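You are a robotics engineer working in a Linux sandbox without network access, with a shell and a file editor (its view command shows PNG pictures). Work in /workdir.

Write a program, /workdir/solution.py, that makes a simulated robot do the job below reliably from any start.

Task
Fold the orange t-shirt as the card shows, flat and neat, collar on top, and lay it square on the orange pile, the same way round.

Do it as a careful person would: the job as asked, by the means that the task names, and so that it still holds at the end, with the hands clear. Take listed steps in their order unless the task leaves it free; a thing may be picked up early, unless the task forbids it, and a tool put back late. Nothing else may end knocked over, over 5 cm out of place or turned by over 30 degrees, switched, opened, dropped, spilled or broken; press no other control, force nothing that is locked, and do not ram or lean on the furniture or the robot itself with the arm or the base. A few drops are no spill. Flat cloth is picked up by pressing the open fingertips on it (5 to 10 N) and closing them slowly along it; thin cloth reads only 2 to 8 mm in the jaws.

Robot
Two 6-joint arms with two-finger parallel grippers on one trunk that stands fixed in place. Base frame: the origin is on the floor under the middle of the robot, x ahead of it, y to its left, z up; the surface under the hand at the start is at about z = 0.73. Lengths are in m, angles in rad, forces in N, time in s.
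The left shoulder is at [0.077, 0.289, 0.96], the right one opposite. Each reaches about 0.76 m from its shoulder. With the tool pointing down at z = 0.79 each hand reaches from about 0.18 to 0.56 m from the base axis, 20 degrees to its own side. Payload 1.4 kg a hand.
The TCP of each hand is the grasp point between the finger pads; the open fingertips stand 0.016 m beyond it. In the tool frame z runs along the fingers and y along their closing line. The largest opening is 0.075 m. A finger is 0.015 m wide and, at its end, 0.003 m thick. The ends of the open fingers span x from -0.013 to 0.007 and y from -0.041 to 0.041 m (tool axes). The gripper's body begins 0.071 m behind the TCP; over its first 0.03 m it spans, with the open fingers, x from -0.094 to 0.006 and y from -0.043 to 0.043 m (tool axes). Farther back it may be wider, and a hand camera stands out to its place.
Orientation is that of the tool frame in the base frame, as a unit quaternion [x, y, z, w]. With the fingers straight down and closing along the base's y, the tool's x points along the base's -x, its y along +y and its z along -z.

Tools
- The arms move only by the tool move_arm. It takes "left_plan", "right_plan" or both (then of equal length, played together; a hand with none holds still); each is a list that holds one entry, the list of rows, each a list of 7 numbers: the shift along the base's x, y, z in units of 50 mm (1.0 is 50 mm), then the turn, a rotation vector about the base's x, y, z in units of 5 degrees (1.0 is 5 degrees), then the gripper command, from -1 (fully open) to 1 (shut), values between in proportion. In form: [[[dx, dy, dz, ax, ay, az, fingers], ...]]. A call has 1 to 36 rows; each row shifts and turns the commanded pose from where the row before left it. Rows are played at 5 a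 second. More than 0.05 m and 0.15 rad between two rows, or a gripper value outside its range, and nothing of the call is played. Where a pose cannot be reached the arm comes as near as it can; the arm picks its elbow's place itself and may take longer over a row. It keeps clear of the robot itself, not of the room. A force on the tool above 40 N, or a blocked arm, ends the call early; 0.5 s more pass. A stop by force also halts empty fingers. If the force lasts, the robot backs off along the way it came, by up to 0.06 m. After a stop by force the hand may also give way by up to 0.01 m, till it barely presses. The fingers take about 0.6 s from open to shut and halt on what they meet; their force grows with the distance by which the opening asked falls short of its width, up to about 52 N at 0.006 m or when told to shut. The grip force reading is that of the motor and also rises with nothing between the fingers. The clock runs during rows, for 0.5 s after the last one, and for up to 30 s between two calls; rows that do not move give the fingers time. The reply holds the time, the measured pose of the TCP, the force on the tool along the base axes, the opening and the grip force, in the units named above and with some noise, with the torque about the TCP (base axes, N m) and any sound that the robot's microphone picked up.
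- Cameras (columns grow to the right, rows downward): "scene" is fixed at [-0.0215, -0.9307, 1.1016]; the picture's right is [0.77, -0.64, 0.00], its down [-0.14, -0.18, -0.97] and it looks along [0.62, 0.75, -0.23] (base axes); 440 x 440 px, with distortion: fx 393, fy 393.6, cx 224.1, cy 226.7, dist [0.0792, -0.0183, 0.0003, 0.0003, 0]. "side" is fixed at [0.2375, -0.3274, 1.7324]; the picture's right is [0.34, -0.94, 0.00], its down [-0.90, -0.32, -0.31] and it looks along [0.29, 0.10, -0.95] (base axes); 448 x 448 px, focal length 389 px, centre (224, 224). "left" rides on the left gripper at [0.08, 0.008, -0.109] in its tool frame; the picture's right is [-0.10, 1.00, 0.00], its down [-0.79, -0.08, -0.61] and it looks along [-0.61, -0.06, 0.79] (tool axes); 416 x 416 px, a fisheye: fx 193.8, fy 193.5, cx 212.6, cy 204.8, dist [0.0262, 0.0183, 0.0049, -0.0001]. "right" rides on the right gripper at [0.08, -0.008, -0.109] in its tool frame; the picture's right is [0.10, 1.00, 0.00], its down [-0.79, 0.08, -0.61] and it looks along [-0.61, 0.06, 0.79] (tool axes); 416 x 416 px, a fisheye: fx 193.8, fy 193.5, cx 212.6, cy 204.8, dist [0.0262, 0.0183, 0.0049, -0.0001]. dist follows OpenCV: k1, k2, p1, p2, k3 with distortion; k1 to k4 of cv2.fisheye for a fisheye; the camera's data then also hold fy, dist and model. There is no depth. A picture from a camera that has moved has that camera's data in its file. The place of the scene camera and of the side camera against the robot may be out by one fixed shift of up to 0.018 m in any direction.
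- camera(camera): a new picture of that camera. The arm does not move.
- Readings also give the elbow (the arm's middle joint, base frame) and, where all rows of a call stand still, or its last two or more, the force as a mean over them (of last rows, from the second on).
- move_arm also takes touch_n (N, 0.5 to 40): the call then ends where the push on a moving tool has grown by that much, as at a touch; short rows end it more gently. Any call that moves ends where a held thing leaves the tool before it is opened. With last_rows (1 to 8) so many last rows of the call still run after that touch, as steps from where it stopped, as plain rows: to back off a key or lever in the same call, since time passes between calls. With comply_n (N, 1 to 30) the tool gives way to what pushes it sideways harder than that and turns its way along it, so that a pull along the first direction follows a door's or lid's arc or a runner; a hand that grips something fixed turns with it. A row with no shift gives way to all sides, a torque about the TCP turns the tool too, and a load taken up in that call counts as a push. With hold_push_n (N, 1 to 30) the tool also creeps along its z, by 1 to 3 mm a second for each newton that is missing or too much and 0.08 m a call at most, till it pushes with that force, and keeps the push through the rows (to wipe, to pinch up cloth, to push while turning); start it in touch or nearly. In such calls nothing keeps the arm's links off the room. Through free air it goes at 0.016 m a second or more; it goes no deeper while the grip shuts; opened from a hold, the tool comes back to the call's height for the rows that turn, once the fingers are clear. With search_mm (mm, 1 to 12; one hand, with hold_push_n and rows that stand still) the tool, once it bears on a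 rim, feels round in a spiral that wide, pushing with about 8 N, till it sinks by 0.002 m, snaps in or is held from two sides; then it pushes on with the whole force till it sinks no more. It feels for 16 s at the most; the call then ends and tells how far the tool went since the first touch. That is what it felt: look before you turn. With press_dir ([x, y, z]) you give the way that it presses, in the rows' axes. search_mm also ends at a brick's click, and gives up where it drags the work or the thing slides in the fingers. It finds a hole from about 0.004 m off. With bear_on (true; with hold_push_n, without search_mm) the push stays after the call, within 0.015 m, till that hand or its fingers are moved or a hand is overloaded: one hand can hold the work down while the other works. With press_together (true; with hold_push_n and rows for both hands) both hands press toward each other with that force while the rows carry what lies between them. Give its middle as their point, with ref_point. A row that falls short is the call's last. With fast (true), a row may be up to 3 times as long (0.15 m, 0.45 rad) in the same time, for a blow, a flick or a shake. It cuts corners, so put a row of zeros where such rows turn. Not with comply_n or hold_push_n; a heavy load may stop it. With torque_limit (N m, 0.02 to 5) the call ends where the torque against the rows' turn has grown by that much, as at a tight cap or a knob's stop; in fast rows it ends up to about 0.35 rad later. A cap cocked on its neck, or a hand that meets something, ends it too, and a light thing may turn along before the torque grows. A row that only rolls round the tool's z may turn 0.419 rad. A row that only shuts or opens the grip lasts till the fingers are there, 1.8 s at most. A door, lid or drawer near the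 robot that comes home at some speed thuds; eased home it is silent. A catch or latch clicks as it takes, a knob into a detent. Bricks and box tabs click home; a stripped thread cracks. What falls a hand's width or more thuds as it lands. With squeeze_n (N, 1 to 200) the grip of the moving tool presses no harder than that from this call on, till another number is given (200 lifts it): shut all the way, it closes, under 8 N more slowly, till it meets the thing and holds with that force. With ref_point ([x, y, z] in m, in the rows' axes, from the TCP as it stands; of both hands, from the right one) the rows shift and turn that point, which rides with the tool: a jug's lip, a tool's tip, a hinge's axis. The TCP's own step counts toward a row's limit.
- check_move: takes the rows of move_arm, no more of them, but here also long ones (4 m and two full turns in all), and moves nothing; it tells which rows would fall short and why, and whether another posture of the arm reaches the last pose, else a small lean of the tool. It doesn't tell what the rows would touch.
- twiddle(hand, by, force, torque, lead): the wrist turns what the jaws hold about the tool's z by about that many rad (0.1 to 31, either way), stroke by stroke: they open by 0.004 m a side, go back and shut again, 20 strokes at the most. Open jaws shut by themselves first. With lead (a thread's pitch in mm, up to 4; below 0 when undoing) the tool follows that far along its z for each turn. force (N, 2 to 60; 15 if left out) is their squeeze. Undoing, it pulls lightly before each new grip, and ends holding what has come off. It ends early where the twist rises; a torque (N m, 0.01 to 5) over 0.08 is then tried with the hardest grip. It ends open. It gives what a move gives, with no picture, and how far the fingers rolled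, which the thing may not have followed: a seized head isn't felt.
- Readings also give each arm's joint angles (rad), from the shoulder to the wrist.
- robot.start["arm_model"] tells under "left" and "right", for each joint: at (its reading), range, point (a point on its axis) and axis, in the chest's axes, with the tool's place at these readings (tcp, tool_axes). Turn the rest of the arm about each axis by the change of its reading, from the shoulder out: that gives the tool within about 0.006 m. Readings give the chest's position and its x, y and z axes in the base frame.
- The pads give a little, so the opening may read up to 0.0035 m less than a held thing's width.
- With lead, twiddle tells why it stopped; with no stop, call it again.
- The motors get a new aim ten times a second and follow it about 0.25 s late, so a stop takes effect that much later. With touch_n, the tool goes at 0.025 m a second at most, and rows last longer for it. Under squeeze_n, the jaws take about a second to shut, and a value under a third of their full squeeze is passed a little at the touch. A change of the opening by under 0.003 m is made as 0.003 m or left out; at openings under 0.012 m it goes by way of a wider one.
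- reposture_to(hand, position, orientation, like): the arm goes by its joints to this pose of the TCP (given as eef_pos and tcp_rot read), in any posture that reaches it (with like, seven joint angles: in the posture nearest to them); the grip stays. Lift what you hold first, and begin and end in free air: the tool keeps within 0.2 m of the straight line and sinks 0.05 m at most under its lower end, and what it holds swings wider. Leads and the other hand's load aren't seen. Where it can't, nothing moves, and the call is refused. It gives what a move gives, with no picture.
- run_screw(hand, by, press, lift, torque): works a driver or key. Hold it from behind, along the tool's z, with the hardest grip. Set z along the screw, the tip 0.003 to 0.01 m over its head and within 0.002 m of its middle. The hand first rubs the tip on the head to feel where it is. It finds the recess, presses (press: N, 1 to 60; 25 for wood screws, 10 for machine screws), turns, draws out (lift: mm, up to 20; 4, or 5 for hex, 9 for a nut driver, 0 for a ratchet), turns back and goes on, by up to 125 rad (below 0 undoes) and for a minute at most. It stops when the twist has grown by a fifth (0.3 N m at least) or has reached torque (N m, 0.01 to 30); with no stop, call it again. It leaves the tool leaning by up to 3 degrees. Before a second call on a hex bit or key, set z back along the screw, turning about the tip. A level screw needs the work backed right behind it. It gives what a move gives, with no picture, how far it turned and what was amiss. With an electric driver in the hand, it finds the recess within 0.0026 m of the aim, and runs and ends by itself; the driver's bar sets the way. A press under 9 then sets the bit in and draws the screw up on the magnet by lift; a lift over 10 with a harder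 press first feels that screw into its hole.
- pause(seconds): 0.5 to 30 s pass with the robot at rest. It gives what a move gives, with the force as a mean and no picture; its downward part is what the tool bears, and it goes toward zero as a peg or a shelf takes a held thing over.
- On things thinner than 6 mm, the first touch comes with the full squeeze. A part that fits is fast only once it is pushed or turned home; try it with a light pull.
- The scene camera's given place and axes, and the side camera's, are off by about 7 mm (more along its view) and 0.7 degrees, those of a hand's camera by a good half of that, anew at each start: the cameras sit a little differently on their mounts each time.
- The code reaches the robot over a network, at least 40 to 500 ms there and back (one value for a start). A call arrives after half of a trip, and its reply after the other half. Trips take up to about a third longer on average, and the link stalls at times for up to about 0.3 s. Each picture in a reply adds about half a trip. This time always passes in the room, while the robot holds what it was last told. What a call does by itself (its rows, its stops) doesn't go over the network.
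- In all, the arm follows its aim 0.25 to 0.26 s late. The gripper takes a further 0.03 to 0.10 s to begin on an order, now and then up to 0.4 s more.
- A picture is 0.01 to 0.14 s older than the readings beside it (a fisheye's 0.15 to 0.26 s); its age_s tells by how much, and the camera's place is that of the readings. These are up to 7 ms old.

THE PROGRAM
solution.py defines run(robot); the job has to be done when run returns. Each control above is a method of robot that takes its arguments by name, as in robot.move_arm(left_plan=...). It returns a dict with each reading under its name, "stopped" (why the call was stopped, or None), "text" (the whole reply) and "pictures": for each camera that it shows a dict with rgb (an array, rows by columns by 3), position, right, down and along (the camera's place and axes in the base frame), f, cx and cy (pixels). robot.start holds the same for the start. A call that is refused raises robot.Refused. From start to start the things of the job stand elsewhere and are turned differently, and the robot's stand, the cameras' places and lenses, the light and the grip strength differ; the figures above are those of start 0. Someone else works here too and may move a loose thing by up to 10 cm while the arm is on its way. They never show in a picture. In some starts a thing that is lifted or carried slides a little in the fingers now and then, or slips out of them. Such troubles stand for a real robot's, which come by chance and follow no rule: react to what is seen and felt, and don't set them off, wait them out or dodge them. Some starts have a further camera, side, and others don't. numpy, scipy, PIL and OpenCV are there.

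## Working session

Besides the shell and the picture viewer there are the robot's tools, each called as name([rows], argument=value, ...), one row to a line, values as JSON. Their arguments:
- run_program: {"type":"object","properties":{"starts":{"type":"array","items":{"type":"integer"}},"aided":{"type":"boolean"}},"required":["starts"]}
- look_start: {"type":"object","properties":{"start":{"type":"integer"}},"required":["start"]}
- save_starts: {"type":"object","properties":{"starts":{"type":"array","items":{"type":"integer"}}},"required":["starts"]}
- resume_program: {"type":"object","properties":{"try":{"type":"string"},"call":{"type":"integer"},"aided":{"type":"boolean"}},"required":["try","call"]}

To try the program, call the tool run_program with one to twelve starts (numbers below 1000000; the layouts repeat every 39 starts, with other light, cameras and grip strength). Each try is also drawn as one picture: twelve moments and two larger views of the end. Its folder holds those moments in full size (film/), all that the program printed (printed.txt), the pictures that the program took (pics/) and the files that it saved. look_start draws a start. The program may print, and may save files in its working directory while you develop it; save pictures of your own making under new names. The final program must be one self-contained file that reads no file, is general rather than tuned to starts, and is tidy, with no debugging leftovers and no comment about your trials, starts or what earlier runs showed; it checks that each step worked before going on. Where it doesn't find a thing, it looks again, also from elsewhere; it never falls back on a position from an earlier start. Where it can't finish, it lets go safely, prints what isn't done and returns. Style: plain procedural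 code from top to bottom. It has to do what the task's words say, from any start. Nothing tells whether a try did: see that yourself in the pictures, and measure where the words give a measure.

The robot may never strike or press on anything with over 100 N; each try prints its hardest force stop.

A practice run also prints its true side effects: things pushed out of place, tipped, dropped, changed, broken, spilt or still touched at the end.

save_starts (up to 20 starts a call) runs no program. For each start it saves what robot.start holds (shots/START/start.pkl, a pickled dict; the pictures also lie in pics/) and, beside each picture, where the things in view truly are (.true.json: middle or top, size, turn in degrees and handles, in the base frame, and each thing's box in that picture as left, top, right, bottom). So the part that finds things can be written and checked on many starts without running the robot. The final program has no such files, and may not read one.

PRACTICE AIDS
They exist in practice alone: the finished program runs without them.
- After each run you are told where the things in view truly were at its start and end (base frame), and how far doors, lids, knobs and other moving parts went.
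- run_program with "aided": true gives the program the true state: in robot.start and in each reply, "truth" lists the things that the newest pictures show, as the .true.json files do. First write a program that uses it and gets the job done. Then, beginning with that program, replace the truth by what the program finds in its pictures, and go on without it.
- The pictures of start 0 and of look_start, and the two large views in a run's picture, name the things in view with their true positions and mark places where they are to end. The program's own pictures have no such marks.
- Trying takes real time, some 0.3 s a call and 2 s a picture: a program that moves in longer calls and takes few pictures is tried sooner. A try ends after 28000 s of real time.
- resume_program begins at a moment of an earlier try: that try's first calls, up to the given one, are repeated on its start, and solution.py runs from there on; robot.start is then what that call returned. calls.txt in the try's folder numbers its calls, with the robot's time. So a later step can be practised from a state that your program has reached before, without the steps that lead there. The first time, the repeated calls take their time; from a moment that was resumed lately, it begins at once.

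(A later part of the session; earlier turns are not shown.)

View /tmp/a.png

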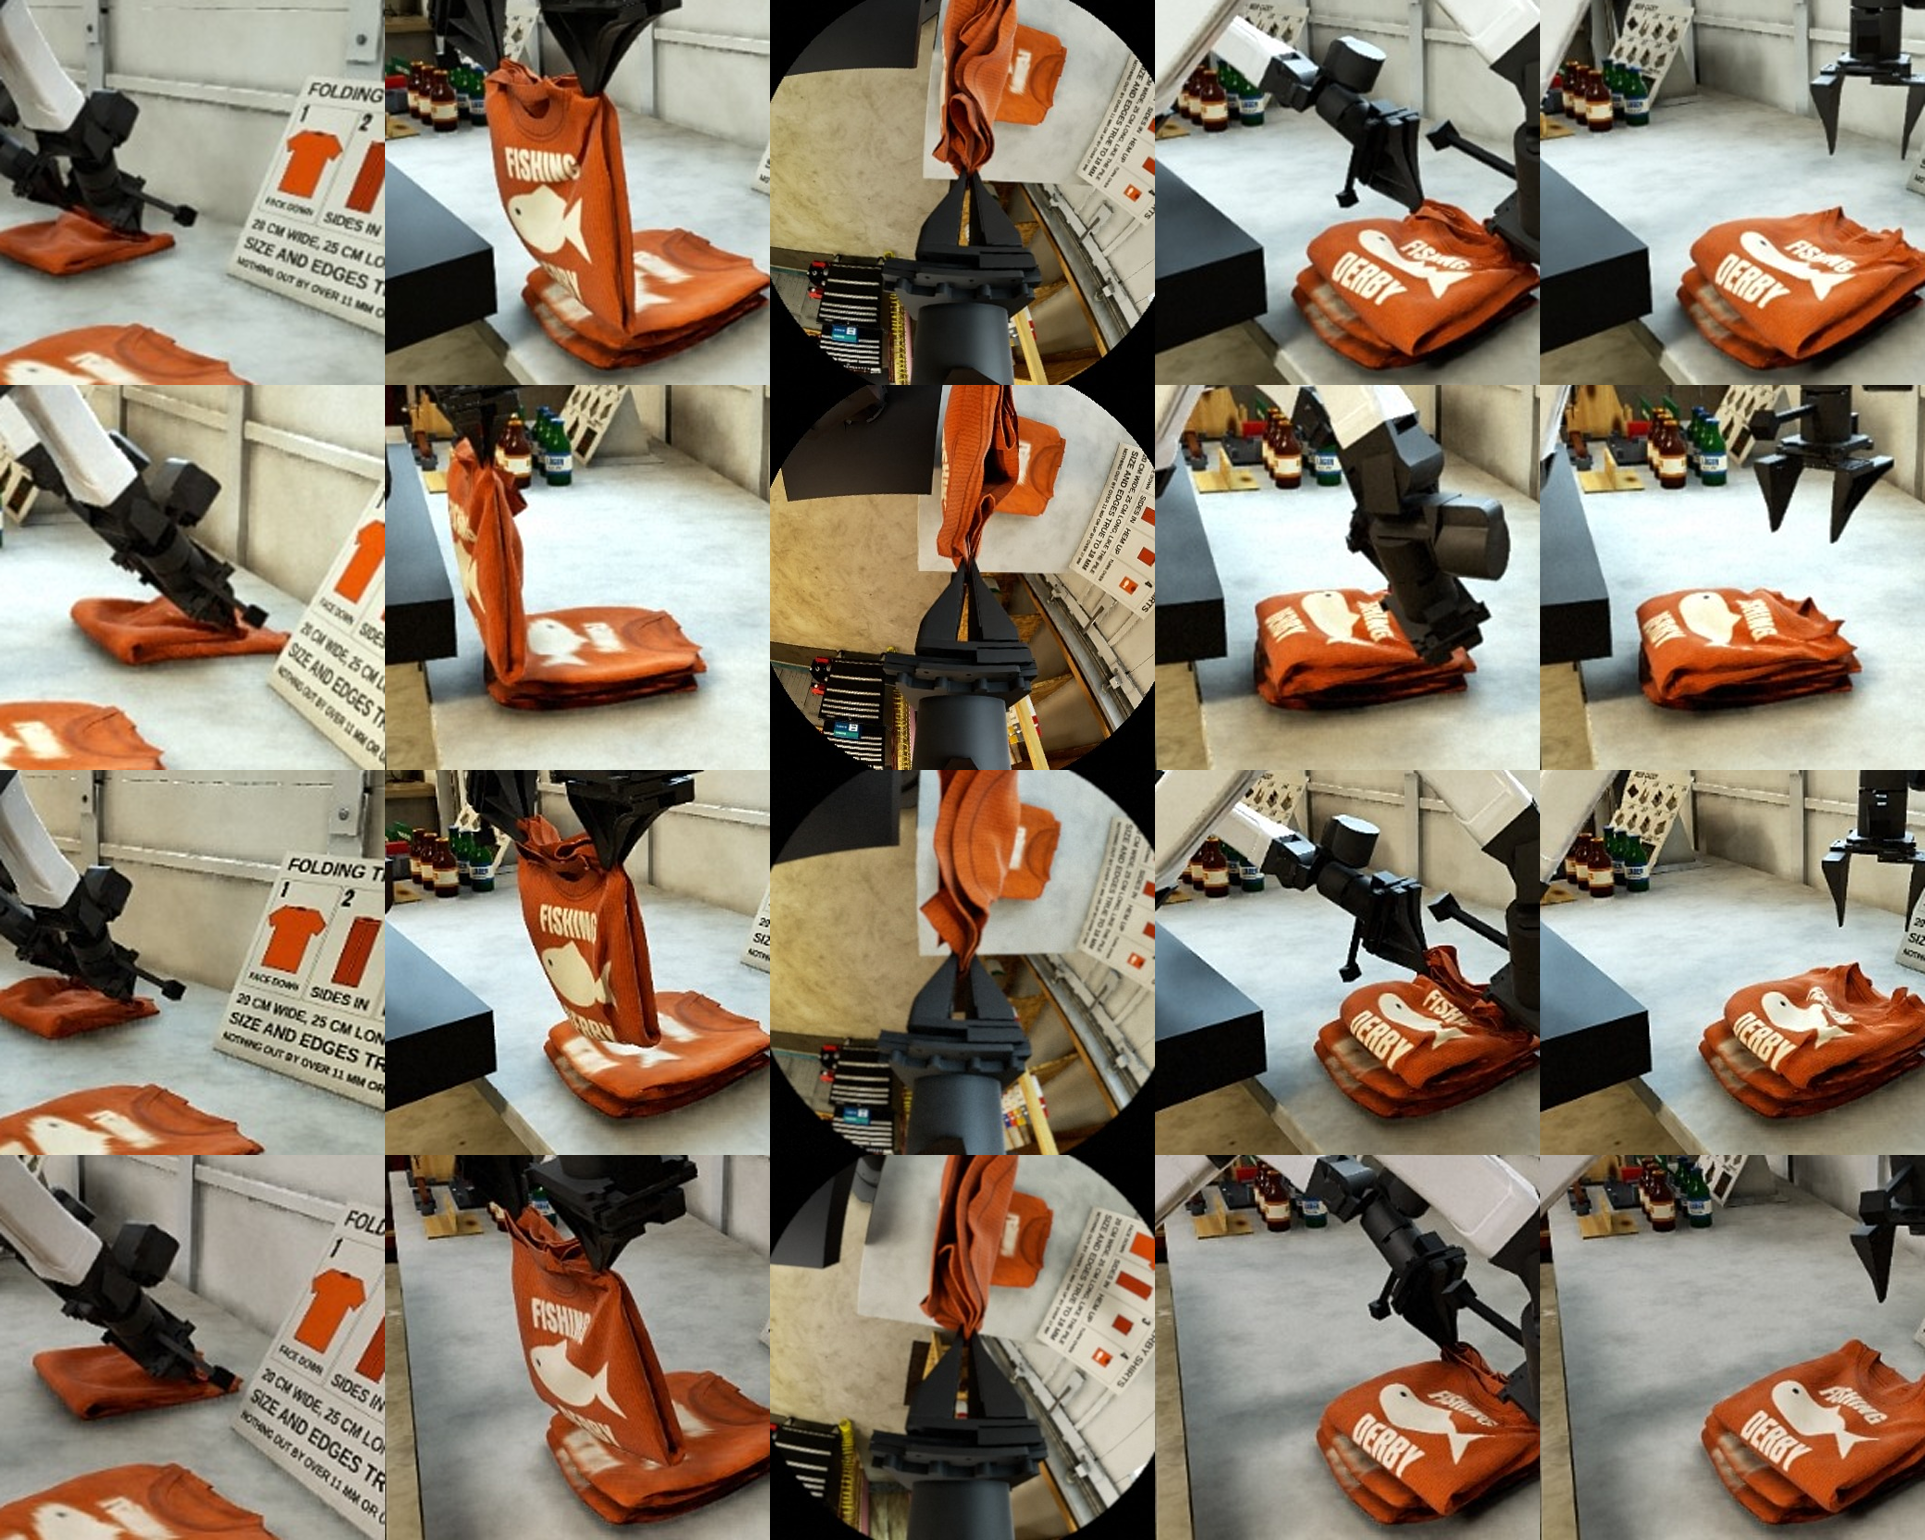

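```bash
cd /workdir && ls && ls dev src && cat src/a_core.py
```

```text
dev
pics
runs
shots
solution.py
src
start0
dev:
build.sh
cam.py
dbg.py
e1.py
e2.py
e3.py
e4.py
e5.py
e6.py
e7.py
e8.py
e_cal.py
fitcam.py
fitjoint.py
fitjoint2.py
gap.py
ghost.py
harness.py
kin.py
lag.py
lib.py
mock.py
off.py
pilefit.py
reach4.py
refit.py
sh.sh
sheet.py
sysid.py
t_cal.py
t_cal2.py
tips.py
tl.py
truths.py

src:
a_core.py
b_hands.py
"""Fold the orange t-shirt as the card shows and lay it on the orange pile."""
import re
from types import SimpleNamespace

import cv2
import numpy as np
from scipy.optimize import least_squares
from scipy.spatial.transform import Rotation as Rot

HANDS = ('left', 'right')
SIDE = {'left': 1, 'right': -1}
UP = np.array([0.0, 0.0, 1.0])
TABLE = 0.73
CLOTH = 0.003

# The arm: link lengths, and the wrist's centre and the fingertips in the tool frame.
SHOULDER_OUT, UPPER_ARM, FOREARM, WRIST_LINK, ELBOW_OFFSET = 0.02, 0.264, 0.2524, 0.074, 0.24
WRIST = np.array([-0.044, 0.0, -0.1666])
TIP = np.array([0.003, 0.0, 0.016])
OPEN_TIPS = np.array([[0.006, -0.0393, 0.016], [0.006, 0.0393, 0.016]])
BODY = np.array([[x, y, -0.075] for x in (-0.094, 0.006) for y in (-0.043, 0.043)])
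PLATE = 0.165, 0.89
WIDEST = 0.075
STIFFNESS = np.array([80, 80, 80, 20, 10, 10])
FRICTION = np.radians([0.3, 1.05, 0.85, 0.75, 0.5, 0.65])

# Half of the flat shirt's outline: along it from the middle of the hem, and across it.
HALF = [(0, 0.182), (0.296, 0.182), (0.282, 0.221), (0.383, 0.285), (0.451, 0.169),
        (0.489, 0.07), (0.5, 0.059), (0.489, 0.037)]
OUTLINE = np.array(HALF + [(0.484, 0)] + [(x, -y) for x, y in HALF[::-1]])

# An arm's error: six joint offsets, four joints' sag per N m, a shift, and its camera's mount.
ERROR_MEAN = np.r_[0, -0.032, 0.04, 0, 0, 0, 0.0012, -0.0036, 0.0128, 0.018, 0, 0, 0.0025, 0, 0, 0, 0, -0.002, 0]
ERROR_SPREAD = np.r_[0.015, 0.025, 0.025, 0.06, 0.03, 0.04, 0.002, 0.002, 0.005, 0.008, 0.004, 0.008, 0.005,
                     [0.004] * 3, [0.006] * 3]

S = SimpleNamespace()


class Failed(Exception):
    """A step did not work and cannot be made good."""


# ---------------------------------------------------------------- the arms

def unit(v):
    return np.asarray(v, float) / max(np.linalg.norm(v), 1e-9)


def turn(rotvec):
    return Rot.from_rotvec(rotvec).as_matrix()


def rotvec(matrix):
    return Rot.from_matrix(matrix).as_rotvec()


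def tool(yaw=0.0, tilt=0.0, toward=0.0):
    """Fingers down and closing along y, turned by yaw, then tilted to point toward a bearing (degrees)."""
    a = np.radians(toward)
    lean = turn(np.radians(tilt) * np.array([np.sin(a), -np.cos(a), 0]))
    return lean @ turn(np.radians(yaw) * UP) @ np.diag([-1.0, 1.0, -1.0])


def bearing(hand, point):
    """The direction from the arm's base to a point, in degrees."""
    d = np.asarray(point)[:2] - S.base[hand][:2]
    return np.degrees(np.arctan2(d[1], d[0]))


def chain(hand, p, R):
    """The joints' places and axes at a TCP pose, and the room left to the arm's limits (m)."""
    wrist = p + R @ WRIST
    out = unit((wrist - S.base[hand]) * [1, 1, 0])
    pitch = np.cross(UP, out)
    link = unit(R[:, 2] - (R[:, 2] @ pitch) * pitch)
    shoulder = S.base[hand] + SHOULDER_OUT * out
    fourth = wrist - WRIST_LINK * link
    d = fourth - shoulder
    span = np.linalg.norm(d)
    cosine = (UPPER_ARM ** 2 + span ** 2 - FOREARM ** 2) / (2 * UPPER_ARM * span)
    rise = np.arctan2(d[2], d @ out) + np.arccos(np.clip(cosine, -1, 1))
    elbow = shoulder + UPPER_ARM * (np.cos(rise) * out + np.sin(rise) * UP)
    fore = unit(fourth - elbow)
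    bend = np.arctan2(np.cross(fore, link) @ pitch, fore @ link) - ELBOW_OFFSET
    across = np.cross(pitch, link)
    roll = np.arccos(np.clip(R[:, 0] @ across, -1, 1))
    room = min(UPPER_ARM + FOREARM - span, 0.15 * (1.536 - abs(bend)), 0.15 * (2.059 - roll))
    points = np.array([S.base[hand], shoulder, elbow, fourth, wrist, wrist])
    return points, np.array([UP, pitch, pitch, pitch, across, R[:, 2]]), room


def joint_basis(hand, p, R):
    """How each joint's offset and sag shifts and turns the tool at this pose (6 x 10)."""
    points, axes, _ = chain(hand, p, R)
    twists = np.hstack([np.cross(axes, p - points), axes])
    centres = np.array([(points[1] + points[2]) / 2, (points[2] + points[3]) / 2, points[4],
                        p + R @ [-0.04, 0, -0.08]])
    weights = -9.81 * np.outer([1.3, 1.0, 0.85, 0.7], UP)
    loads = [np.cross(centres[j - 1:] - points[j], weights[j - 1:]).sum(0) @ axes[j] for j in range(1, 5)]
    return np.vstack([twists, twists[1:5] * np.array(loads)[:, None]]).T


def error_basis(hand, p, R):
    """The same, with shifts counted from the middle of the work, and a free shift (6 x 13)."""
    return np.hstack([joint_basis(hand, p, R) - S.middle[hand], np.eye(6, 3)])


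def true_pose(hand, p, R):
    """Where the fingertips really are when the TCP reads p, R."""
    e = error_basis(hand, p, R) @ S.error[hand][:13]
    R = turn(e[3:]) @ R
    return p + e[:3] + R @ TIP, R


def read_pose(hand, tip, R):
    """What the TCP has to read for the fingertips to be at tip, R."""
    p, Q = np.asarray(tip, float) - R @ TIP, R
    for _ in range(2):
        e = error_basis(hand, p, Q) @ S.error[hand][:13]
        p, Q = np.asarray(tip) - R @ TIP - e[:3], turn(-e[3:]) @ R
    return p, Q


def room(hand, tip, R):
    """What a pose leaves to the arm's limits and, for the hand's body, wrist and camera, to the table and the robot."""
    parts = tip + (np.vstack([BODY, WRIST, S.mount[hand][0]]) - TIP) @ R.T
    clear = np.minimum(parts[:, 2] - TABLE, np.maximum(parts[:, 0] - PLATE[0], parts[:, 2] - PLATE[1]))
    return min(chain(hand, *read_pose(hand, tip, R))[2], (clear - [0, 0, 0, 0, 0.04, 0.02]).min())


def reachable(hand, tip, R, axes=None):
    """The orientation nearest to R in which the fingertips reach a place with room to spare."""
    axes = [[np.cos(a), np.sin(a), 0] for a in np.radians(np.arange(0, 360, 30))] if axes is None else axes
    best = room(hand, tip, R), R
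    for angle in np.radians(np.arange(3, 76, 3)):
        if best[0] < 0.018:
            options = [turn(angle * np.asarray(axis)) @ R for axis in axes]
            best = max([best] + [(room(hand, tip, Q), Q) for Q in options], key=lambda option: option[0])
    return best[1]


def reading(hand):
    return np.array(S.now[hand + '_eef_pos']), Rot.from_quat(S.now[hand + '_tcp_rot']).as_matrix()


def where(hand):
    return true_pose(hand, *reading(hand))


def width(hand):
    return S.now[hand + '_grip_width']


def begin(robot):
    S.robot, S.now = robot, robot.start
    S.base, S.middle, S.mount, S.error, S.aim, S.opening, S.goal = ({} for _ in range(7))
    for hand in HANDS:
        model, picture = robot.start['arm_model'][hand], robot.start['pictures'][hand]
        S.base[hand] = np.array([*model['point'][0][:2], model['point'][1][2]]) + robot.start['chest position']
        S.middle[hand] = joint_basis(hand, np.array([0.35, 0.15 * SIDE[hand], 0.85]), tool())
        S.middle[hand][3:] = 0
        p, R = reading(hand)
        S.mount[hand] = R.T @ (picture['position'] - p), R.T @ camera_axes(picture)
        S.error[hand] = ERROR_MEAN * 0
        S.aim[hand] = p, R
        S.opening[hand] = WIDEST
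        S.goal[hand] = (*where(hand), WIDEST, 0.0)


def play(steps):
    """Send each hand's list of (TCP place, orientation, opening) as rows. One stop is passed over, a second is not."""
    todo, stops = list(zip(*steps.values())), 0
    while todo:
        rows, owners = {hand: [] for hand in steps}, []
        for index, poses in enumerate(todo):
            shifts = [np.r_[(p - S.aim[hand][0]) / 0.05, np.degrees(rotvec(R @ S.aim[hand][1].T)) / 5]
                      for hand, (p, R, _) in zip(steps, poses)]
            parts = 1 + int(max(max(np.linalg.norm(d[:3]) / 0.99, np.linalg.norm(d[3:]) / 1.7) for d in shifts))
            if len(owners) + parts > 36:
                break
            owners += [index] * parts
            for hand, shift, (p, R, opening) in zip(steps, shifts, poses):
                rows[hand] += [[*map(float, shift / parts), float(np.clip(1 - 2 * opening / WIDEST, -1, 1))]] * parts
                S.aim[hand], S.opening[hand] = (p, R), opening
        S.now = S.robot.move_arm(**{hand + '_plan': [rows[hand]] for hand in steps})
        trace(steps)
        for hand in steps:
            if S.now['stopped'] or hand + ' hand out of reach' in S.now['text']:
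                S.aim[hand] = reading(hand)
        stopped = re.search(r'stopped in row (\d+)', S.now['text'])
        if stopped and 'left the tool' not in S.now['text']:
            stops += 1
        if stops > 1:
            raise Failed('an arm was stopped: ' + S.now['stopped'])
        todo = todo[owners[min(int(stopped.group(1)), len(owners)) - 1] + 1 if stopped else owners[-1] + 1:]


def jacobian(hand, p, R):
    points, axes, _ = chain(hand, p, R)
    return np.hstack([np.cross(axes, p - points), axes]).T


def joint_change(hand, old, new):
    """The change of the joint angles between two TCP poses that lie close together."""
    twist = np.r_[new[0] - old[0], rotvec(new[1] @ old[1].T)]
    return np.linalg.lstsq(jacobian(hand, *old), twist, rcond=1e-3)[0]


def give(hand, p, R, push):
    """How far the joints give way when the fingertips push down with a force."""
    points, axes, _ = chain(hand, p, R)
    return -push * np.cross(axes, p + R @ TIP - points)[:, 2] / STIFFNESS


def move(paths, speed=0.22, rest=0):
    """Lead the fingertips through waypoints (place, orientation, opening, push); None keeps the last one's."""
    at, last, lead, bounds, steps = {}, {}, {}, {}, {}
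    for hand in paths:
        at[hand], last[hand], steps[hand] = (*where(hand), S.opening[hand], S.goal[hand][3]), reading(hand), []
        lead[hand] = joint_change(hand, last[hand], S.aim[hand]) - give(hand, *last[hand], S.goal[hand][3])
        bounds[hand] = np.clip(lead[hand], -1.6 * FRICTION, -FRICTION), np.clip(lead[hand], FRICTION, 1.6 * FRICTION)
    for waypoints in zip(*paths.values()):
        for hand, given in zip(paths, waypoints):
            tip, R, opening, push = (old if new is None else np.asarray(new, float)
                                     for old, new in zip(S.goal[hand], (*given, None, None, None)))
            S.goal[hand] = tip, reachable(hand, tip, R), opening, push
        spin = {hand: rotvec(S.goal[hand][1] @ at[hand][1].T) for hand in paths}
        count = int(np.ceil(max(max(np.linalg.norm(S.goal[hand][0] - at[hand][0]) / (0.2 * speed),
                                    np.linalg.norm(spin[hand]) / 0.13, abs(S.goal[hand][3] - at[hand][3]) / 4.1, 1)
                                for hand in paths)))
        for hand in paths:
            (p0, R0, w0, f0), (p1, _, w1, f1) = at[hand], S.goal[hand]
            for t in np.arange(1, count + 1) / count:
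                p, R = read_pose(hand, p0 + t * (p1 - p0), turn(t * spin[hand]) @ R0)
                lead[hand] = np.clip(lead[hand] + 2 * joint_change(hand, last[hand], (p, R)), *bounds[hand])
                ahead = jacobian(hand, p, R) @ (lead[hand] + give(hand, p, R, f0 + t * (f1 - f0)))
                steps[hand].append((p + ahead[:3], turn(ahead[3:]) @ R, float(w0 + t * (w1 - w0))))
                last[hand] = p, R
            at[hand] = S.goal[hand]
    for hand in paths:
        steps[hand] += steps[hand][-1:] * rest
    play(steps)


def settle(hands, tolerance=0.003, tries=2):
    """Work off what the soft joints leave between the fingertips and their goals."""
    for _ in range(tries):
        off = [hand for hand in hands if np.linalg.norm(where(hand)[0] - S.goal[hand][0]) > tolerance]
        if off:
            move({hand: [S.goal[hand]] for hand in off}, rest=1)


# ---------------------------------------------------------------- the cameras

def camera_axes(picture):
    return np.array([picture['right'], picture['down'], picture['along']]).T


def lens_angle(picture, t):
    k = picture['dist']
    return 1 + t ** 2 * (k[0] + t ** 2 * (k[1] + t ** 2 * (k[2] + t ** 2 * k[3])))


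def rays(picture, pixels):
    """Directions in the camera's frame through the pixels of a hand's fisheye."""
    d = (np.asarray(pixels, float) - [picture['cx'], picture['cy']]) / [picture['f'], picture['fy']]
    r = np.maximum(np.linalg.norm(d, axis=-1), 1e-9)
    t = r.copy()
    for _ in range(15):
        t = r / lens_angle(picture, t)
    return np.concatenate([d * (np.sin(t) / r)[..., None], np.cos(t)[..., None]], -1)


def pixels(picture, d):
    """Pixels of directions in the camera's frame."""
    r = np.maximum(np.hypot(d[..., 0], d[..., 1]), 1e-9)
    t = np.minimum(np.arctan2(r, d[..., 2]), 1.7)
    scale = (t * lens_angle(picture, t) / r)[..., None]
    return d[..., :2] * scale * [picture['f'], picture['fy']] + [picture['cx'], picture['cy']]


def orange(rgb):
    """How orange each pixel is: 0 for the table, 1 for cloth."""
    r, g, b = np.moveaxis(rgb.astype(np.float32), -1, 0)
    return np.clip(np.minimum.reduce([((r - b) / (r + 8) - 0.25) / 0.5, (r - 35) / 30, (r / (g + 1) - 1.0) / 0.3]), 0, 1)


def make_view(hand, picture):
    """A hand's picture with its cloth, what the robot hides of the table, and the cloth's rim."""
    rgb = picture['rgb']
    cloth = orange(rgb)
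    rows, columns = np.indices(cloth.shape)
    hidden = ((rgb.max(-1) < 75) & (cloth < 0.3)).astype(np.uint8)
    hidden = cv2.dilate(cv2.morphologyEx(hidden, cv2.MORPH_OPEN, np.ones((2, 2))), np.ones((7, 7))) > 0
    hidden |= np.hypot(columns - picture['cx'], rows - picture['cy']) > 1.11 * picture['f']
    hidden[:3] = hidden[-3:] = hidden[:, :3] = hidden[:, -3:] = True
    fine = (cv2.resize(cloth, None, fx=4, fy=4, interpolation=cv2.INTER_LINEAR) > 0.5).astype(np.uint8)
    contours = cv2.findContours(fine, cv2.RETR_EXTERNAL, cv2.CHAIN_APPROX_NONE)[0]
    rim = np.vstack([np.zeros((0, 2))] + [(c[::8, 0] + 0.5) / 4 for c in contours if cv2.contourArea(c) > 16 * 60])
    rim = rim[~hidden[rim[:, 1].astype(int), rim[:, 0].astype(int)]]
    R = camera_axes(picture) @ S.mount[hand][1].T
    R = Rot.from_matrix(R).as_matrix()
    p = picture['position'] - R @ S.mount[hand][0]
    return SimpleNamespace(hand=hand, picture=picture, cloth=cloth, hidden=hidden, rim=rays(picture, rim),
                           p=p, R=R, basis=error_basis(hand, p, R))


def take(*hands):
    return [make_view(hand, S.robot.camera(camera=hand)['pictures'][hand]) for hand in hands]


def mount(hand, error):
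    return S.mount[hand][0] + error[13:16], turn(error[16:19]) @ S.mount[hand][1]


def eye(view, error=None):
    """The true place and axes of the camera that took a view."""
    error = S.error[view.hand] if error is None else error
    e = view.basis @ error[:13]
    R = turn(e[3:]) @ view.R
    place, axes = mount(view.hand, error)
    return view.p + e[:3] + R @ place, R @ axes


def on_plane(place, directions, z):
    """Where rays meet a level plane, and how many radians of the view a metre there fills."""
    down = np.maximum(-directions[:, 2], 0.05)
    distance = (place[2] - z) / down
    return place[:2] + directions[:, :2] * distance[:, None], np.minimum(1, 1.5 * down) / distance


def rim_points(view, z=TABLE + CLOTH):
    place, axes = eye(view)
    return on_plane(place, view.rim @ axes.T, z)


def sample(view, image, points):
    """An image of the view looked up at points of the room (rows x columns x 3)."""
    place, axes = eye(view)
    uv = pixels(view.picture, (points - place) @ axes).astype(np.float32) - 0.5
    return cv2.remap(image, uv[..., 0], uv[..., 1], cv2.INTER_LINEAR, borderMode=cv2.BORDER_REPLICATE)


def plan_view(views, xy, z=TABLE + CLOTH):
    """For a grid of points on a level plane: how orange the views show them, and whether any shows them."""
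    points = np.concatenate([xy, np.full(xy.shape[:2] + (1,), z)], -1)
    total, weight = np.zeros(xy.shape[:2]), np.zeros(xy.shape[:2])
    for view in views:
        d = points - eye(view)[0]
        w = (1 - sample(view, view.hidden.astype(np.float32), points)) * (d[..., 2] / (d ** 2).sum(-1)) ** 4
        total += w * sample(view, view.cloth, points)
        weight += w
    return total / np.maximum(weight, 1e-9), weight > 1e-3


def grid(x0, x1, y0, y1, step):
    return np.stack(np.meshgrid(np.arange(x0, x1, step), np.arange(y0, y1, step), indexing='ij'), -1)


# ---------------------------------------------------------------- the flat shirt, and the arms' errors

def spin2(angle):
    return np.array([[np.cos(angle), -np.sin(angle)], [np.sin(angle), np.cos(angle)]])


def placed(frame, local):
    """Points of a frame (x, y, angle) on the table, in the base frame."""
    return np.asarray(local, float) @ spin2(frame[2]).T + frame[:2]


def local_to(frame, points):
    return (np.asarray(points, float) - frame[:2]) @ spin2(frame[2])


def outline_distance(outline, points):
    """Signed distance of points from an outline; below 0 inside."""
    edges = np.roll(outline, -1, 0) - outline
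    dx, dy = points[:, :1] - outline[:, 0], points[:, 1:] - outline[:, 1]
    t = np.clip((dx * edges[:, 0] + dy * edges[:, 1]) / (edges ** 2).sum(1), 0, 1)
    distance = np.sqrt(((dx - t * edges[:, 0]) ** 2 + (dy - t * edges[:, 1]) ** 2).min(1))
    crossed = ((dy < 0) != (dy < edges[:, 1])) & ((dx * edges[:, 1] - dy * edges[:, 0]) * edges[:, 1] < 0)
    return np.where(crossed.sum(1) % 2, -distance, distance)


def spot(views, outline, angles, z=TABLE + CLOTH, allowed=None):
    """The frame in which an outline best covers the orange in the views, and how well it does."""
    step, middle = 0.01, (outline.min(0) + outline.max(0)) / 2
    xy, patch = grid(-0.3, 1.2, -1.1, 1.0, step), grid(-0.4, 0.4001, -0.4, 0.4001, step)
    cloth, seen = plan_view(views, xy, z)
    evidence = np.where(seen, 2 * cloth - 1, 0).astype(np.float32)
    centres = xy[40:-40, 40:-40]
    best = (-np.inf, None)
    for angle in angles:
        d = outline_distance(outline, patch.reshape(-1, 2) @ spin2(angle) + middle).reshape(patch.shape[:2])
        template = np.where(d < 0, 1, np.where(d < 0.04, -1, 0)).astype(np.float32)
        score = cv2.matchTemplate(evidence, template, cv2.TM_CCORR) / np.abs(template).sum()
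        if allowed:
            score[~allowed(centres)] = -1
        i, j = np.unravel_index(score.argmax(), score.shape)
        if score[i, j] > best[0]:
            best = score[i, j], np.r_[centres[i, j] - spin2(angle) @ middle, angle]
    return best[1], best[0]


def rim_of(views, z):
    """The cloth's rim on a level plane as the views show it from fairly near."""
    points, fill = map(np.concatenate, zip(*[rim_points(view, z) for view in views]))
    return points[fill > 1.5]


def refine(points, outline, frame):
    """The frame in which an outline fits the rim points near it best."""
    for gate in (0.03, 0.015):
        near = points[np.abs(outline_distance(outline, local_to(frame, points))) < gate]
        if len(near) > 20:
            frame = least_squares(lambda f: outline_distance(outline, local_to(f, near)), frame,
                                  loss='cauchy', f_scale=gate / 5, x_scale=[1, 1, 4]).x
    return frame


def edge(points, a, b, gate=0.03):
    """The two ends of the straight edge that the rim shows near the line from a to b, or None."""
    a, b = np.asarray(a, float), np.asarray(b, float)
    along = unit(b - a)
    across = np.array([-along[1], along[0]])
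    t, d = (points - a) @ along / np.linalg.norm(b - a), (points - a) @ across
    near = (t > 0) & (t < 1) & (np.abs(d) < gate)
    if near.sum() < 8:
        return None
    t, d = t[near], d[near]
    ends = least_squares(lambda e: np.r_[e[0] + t * (e[1] - e[0]) - d, 0.2 * (e[1] - e[0])], [np.median(d)] * 2,
                         loss='cauchy', f_scale=0.003).x
    return np.array([a + ends[0] * across, b + ends[1] * across])


def find_fingertips(view):
    """The pixels of the two open fingertips in a view."""
    place, axes = S.mount[view.hand]
    found = []
    for u, v in np.round(pixels(view.picture, (OPEN_TIPS - place) @ axes)).astype(int):
        window = cv2.resize(view.picture['rgb'][v - 20:v + 20, u - 20:u + 20], None, fx=4, fy=4,
                            interpolation=cv2.INTER_CUBIC).max(-1).astype(float)
        dark = window < 0.5 * (np.percentile(window, 3) + np.percentile(window, 40))
        labels = cv2.connectedComponents(dark.astype(np.uint8))[1]
        rows, columns = np.nonzero(labels == np.bincount(np.r_[0, labels[-1][labels[-1] > 0]]).argmax())
        found.append(np.array([columns[rows <= rows.min() + 3].mean() + 0.5, rows.min()]) / 4 + [u - 20, v - 20])
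    return np.array(found)


def calibrate(views, frame):
    """Fit both arms' errors and the shirt's frame so that all views agree on its outline; return frame and misses."""
    tips = {hand: np.median([find_fingertips(v) for v in views if v.hand == hand], 0) for hand in HANDS}
    lens = {v.hand: v.picture for v in views}
    size = len(ERROR_MEAN)

    def errors(x):
        return dict(zip(HANDS, ERROR_MEAN + x[3:].reshape(2, size) * ERROR_SPREAD))

    def misses(x, rims):
        error, out = errors(x), []
        for view, rim in zip(views, rims):
            place, axes = eye(view, error[view.hand])
            points, fill = on_plane(place, rim @ axes.T, TABLE + CLOTH)
            out.append(np.array([outline_distance(OUTLINE, local_to(frame + 0.02 * x[:3], points)), np.minimum(0.3 * fill, 1.5)]))
        return out

    def residuals(x, rims, weights, scale):
        miss = np.hstack(misses(x, rims))[0] * weights
        out = [np.sign(miss) * np.sqrt(np.log1p((miss / scale) ** 2)) * scale / max(scale, 0.004), x[3:]]
        for hand, error in errors(x).items():
            place, axes = mount(hand, error)
            out.append((pixels(lens[hand], (OPEN_TIPS - place) @ axes) - tips[hand]).ravel() / 0.5)
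        return np.concatenate(out)

    x = np.zeros(3 + 2 * size)
    everything = [view.rim for view in views]
    for gate, scale, stride in ((0.09, 0.025, 6), (0.08, 0.015, 5), (0.04, 0.008, 4), (0.02, 0.004, 3), (0.012, 0.002, 2)):
        rims = [rim[(np.abs(miss) < gate) & (weight > 0.35)][::stride]
                for rim, (miss, weight) in zip(everything, misses(x, everything))]
        x = least_squares(residuals, x, args=(rims, np.hstack(misses(x, rims))[1], scale), max_nfev=10).x
    S.error = errors(x)
    left = [np.abs(miss * weight)[np.abs(miss) < 0.04] for miss, weight in misses(x, everything)]
    return frame + 0.02 * x[:3], np.array([np.median(m) if len(m) > 20 else np.nan for m in left])
```

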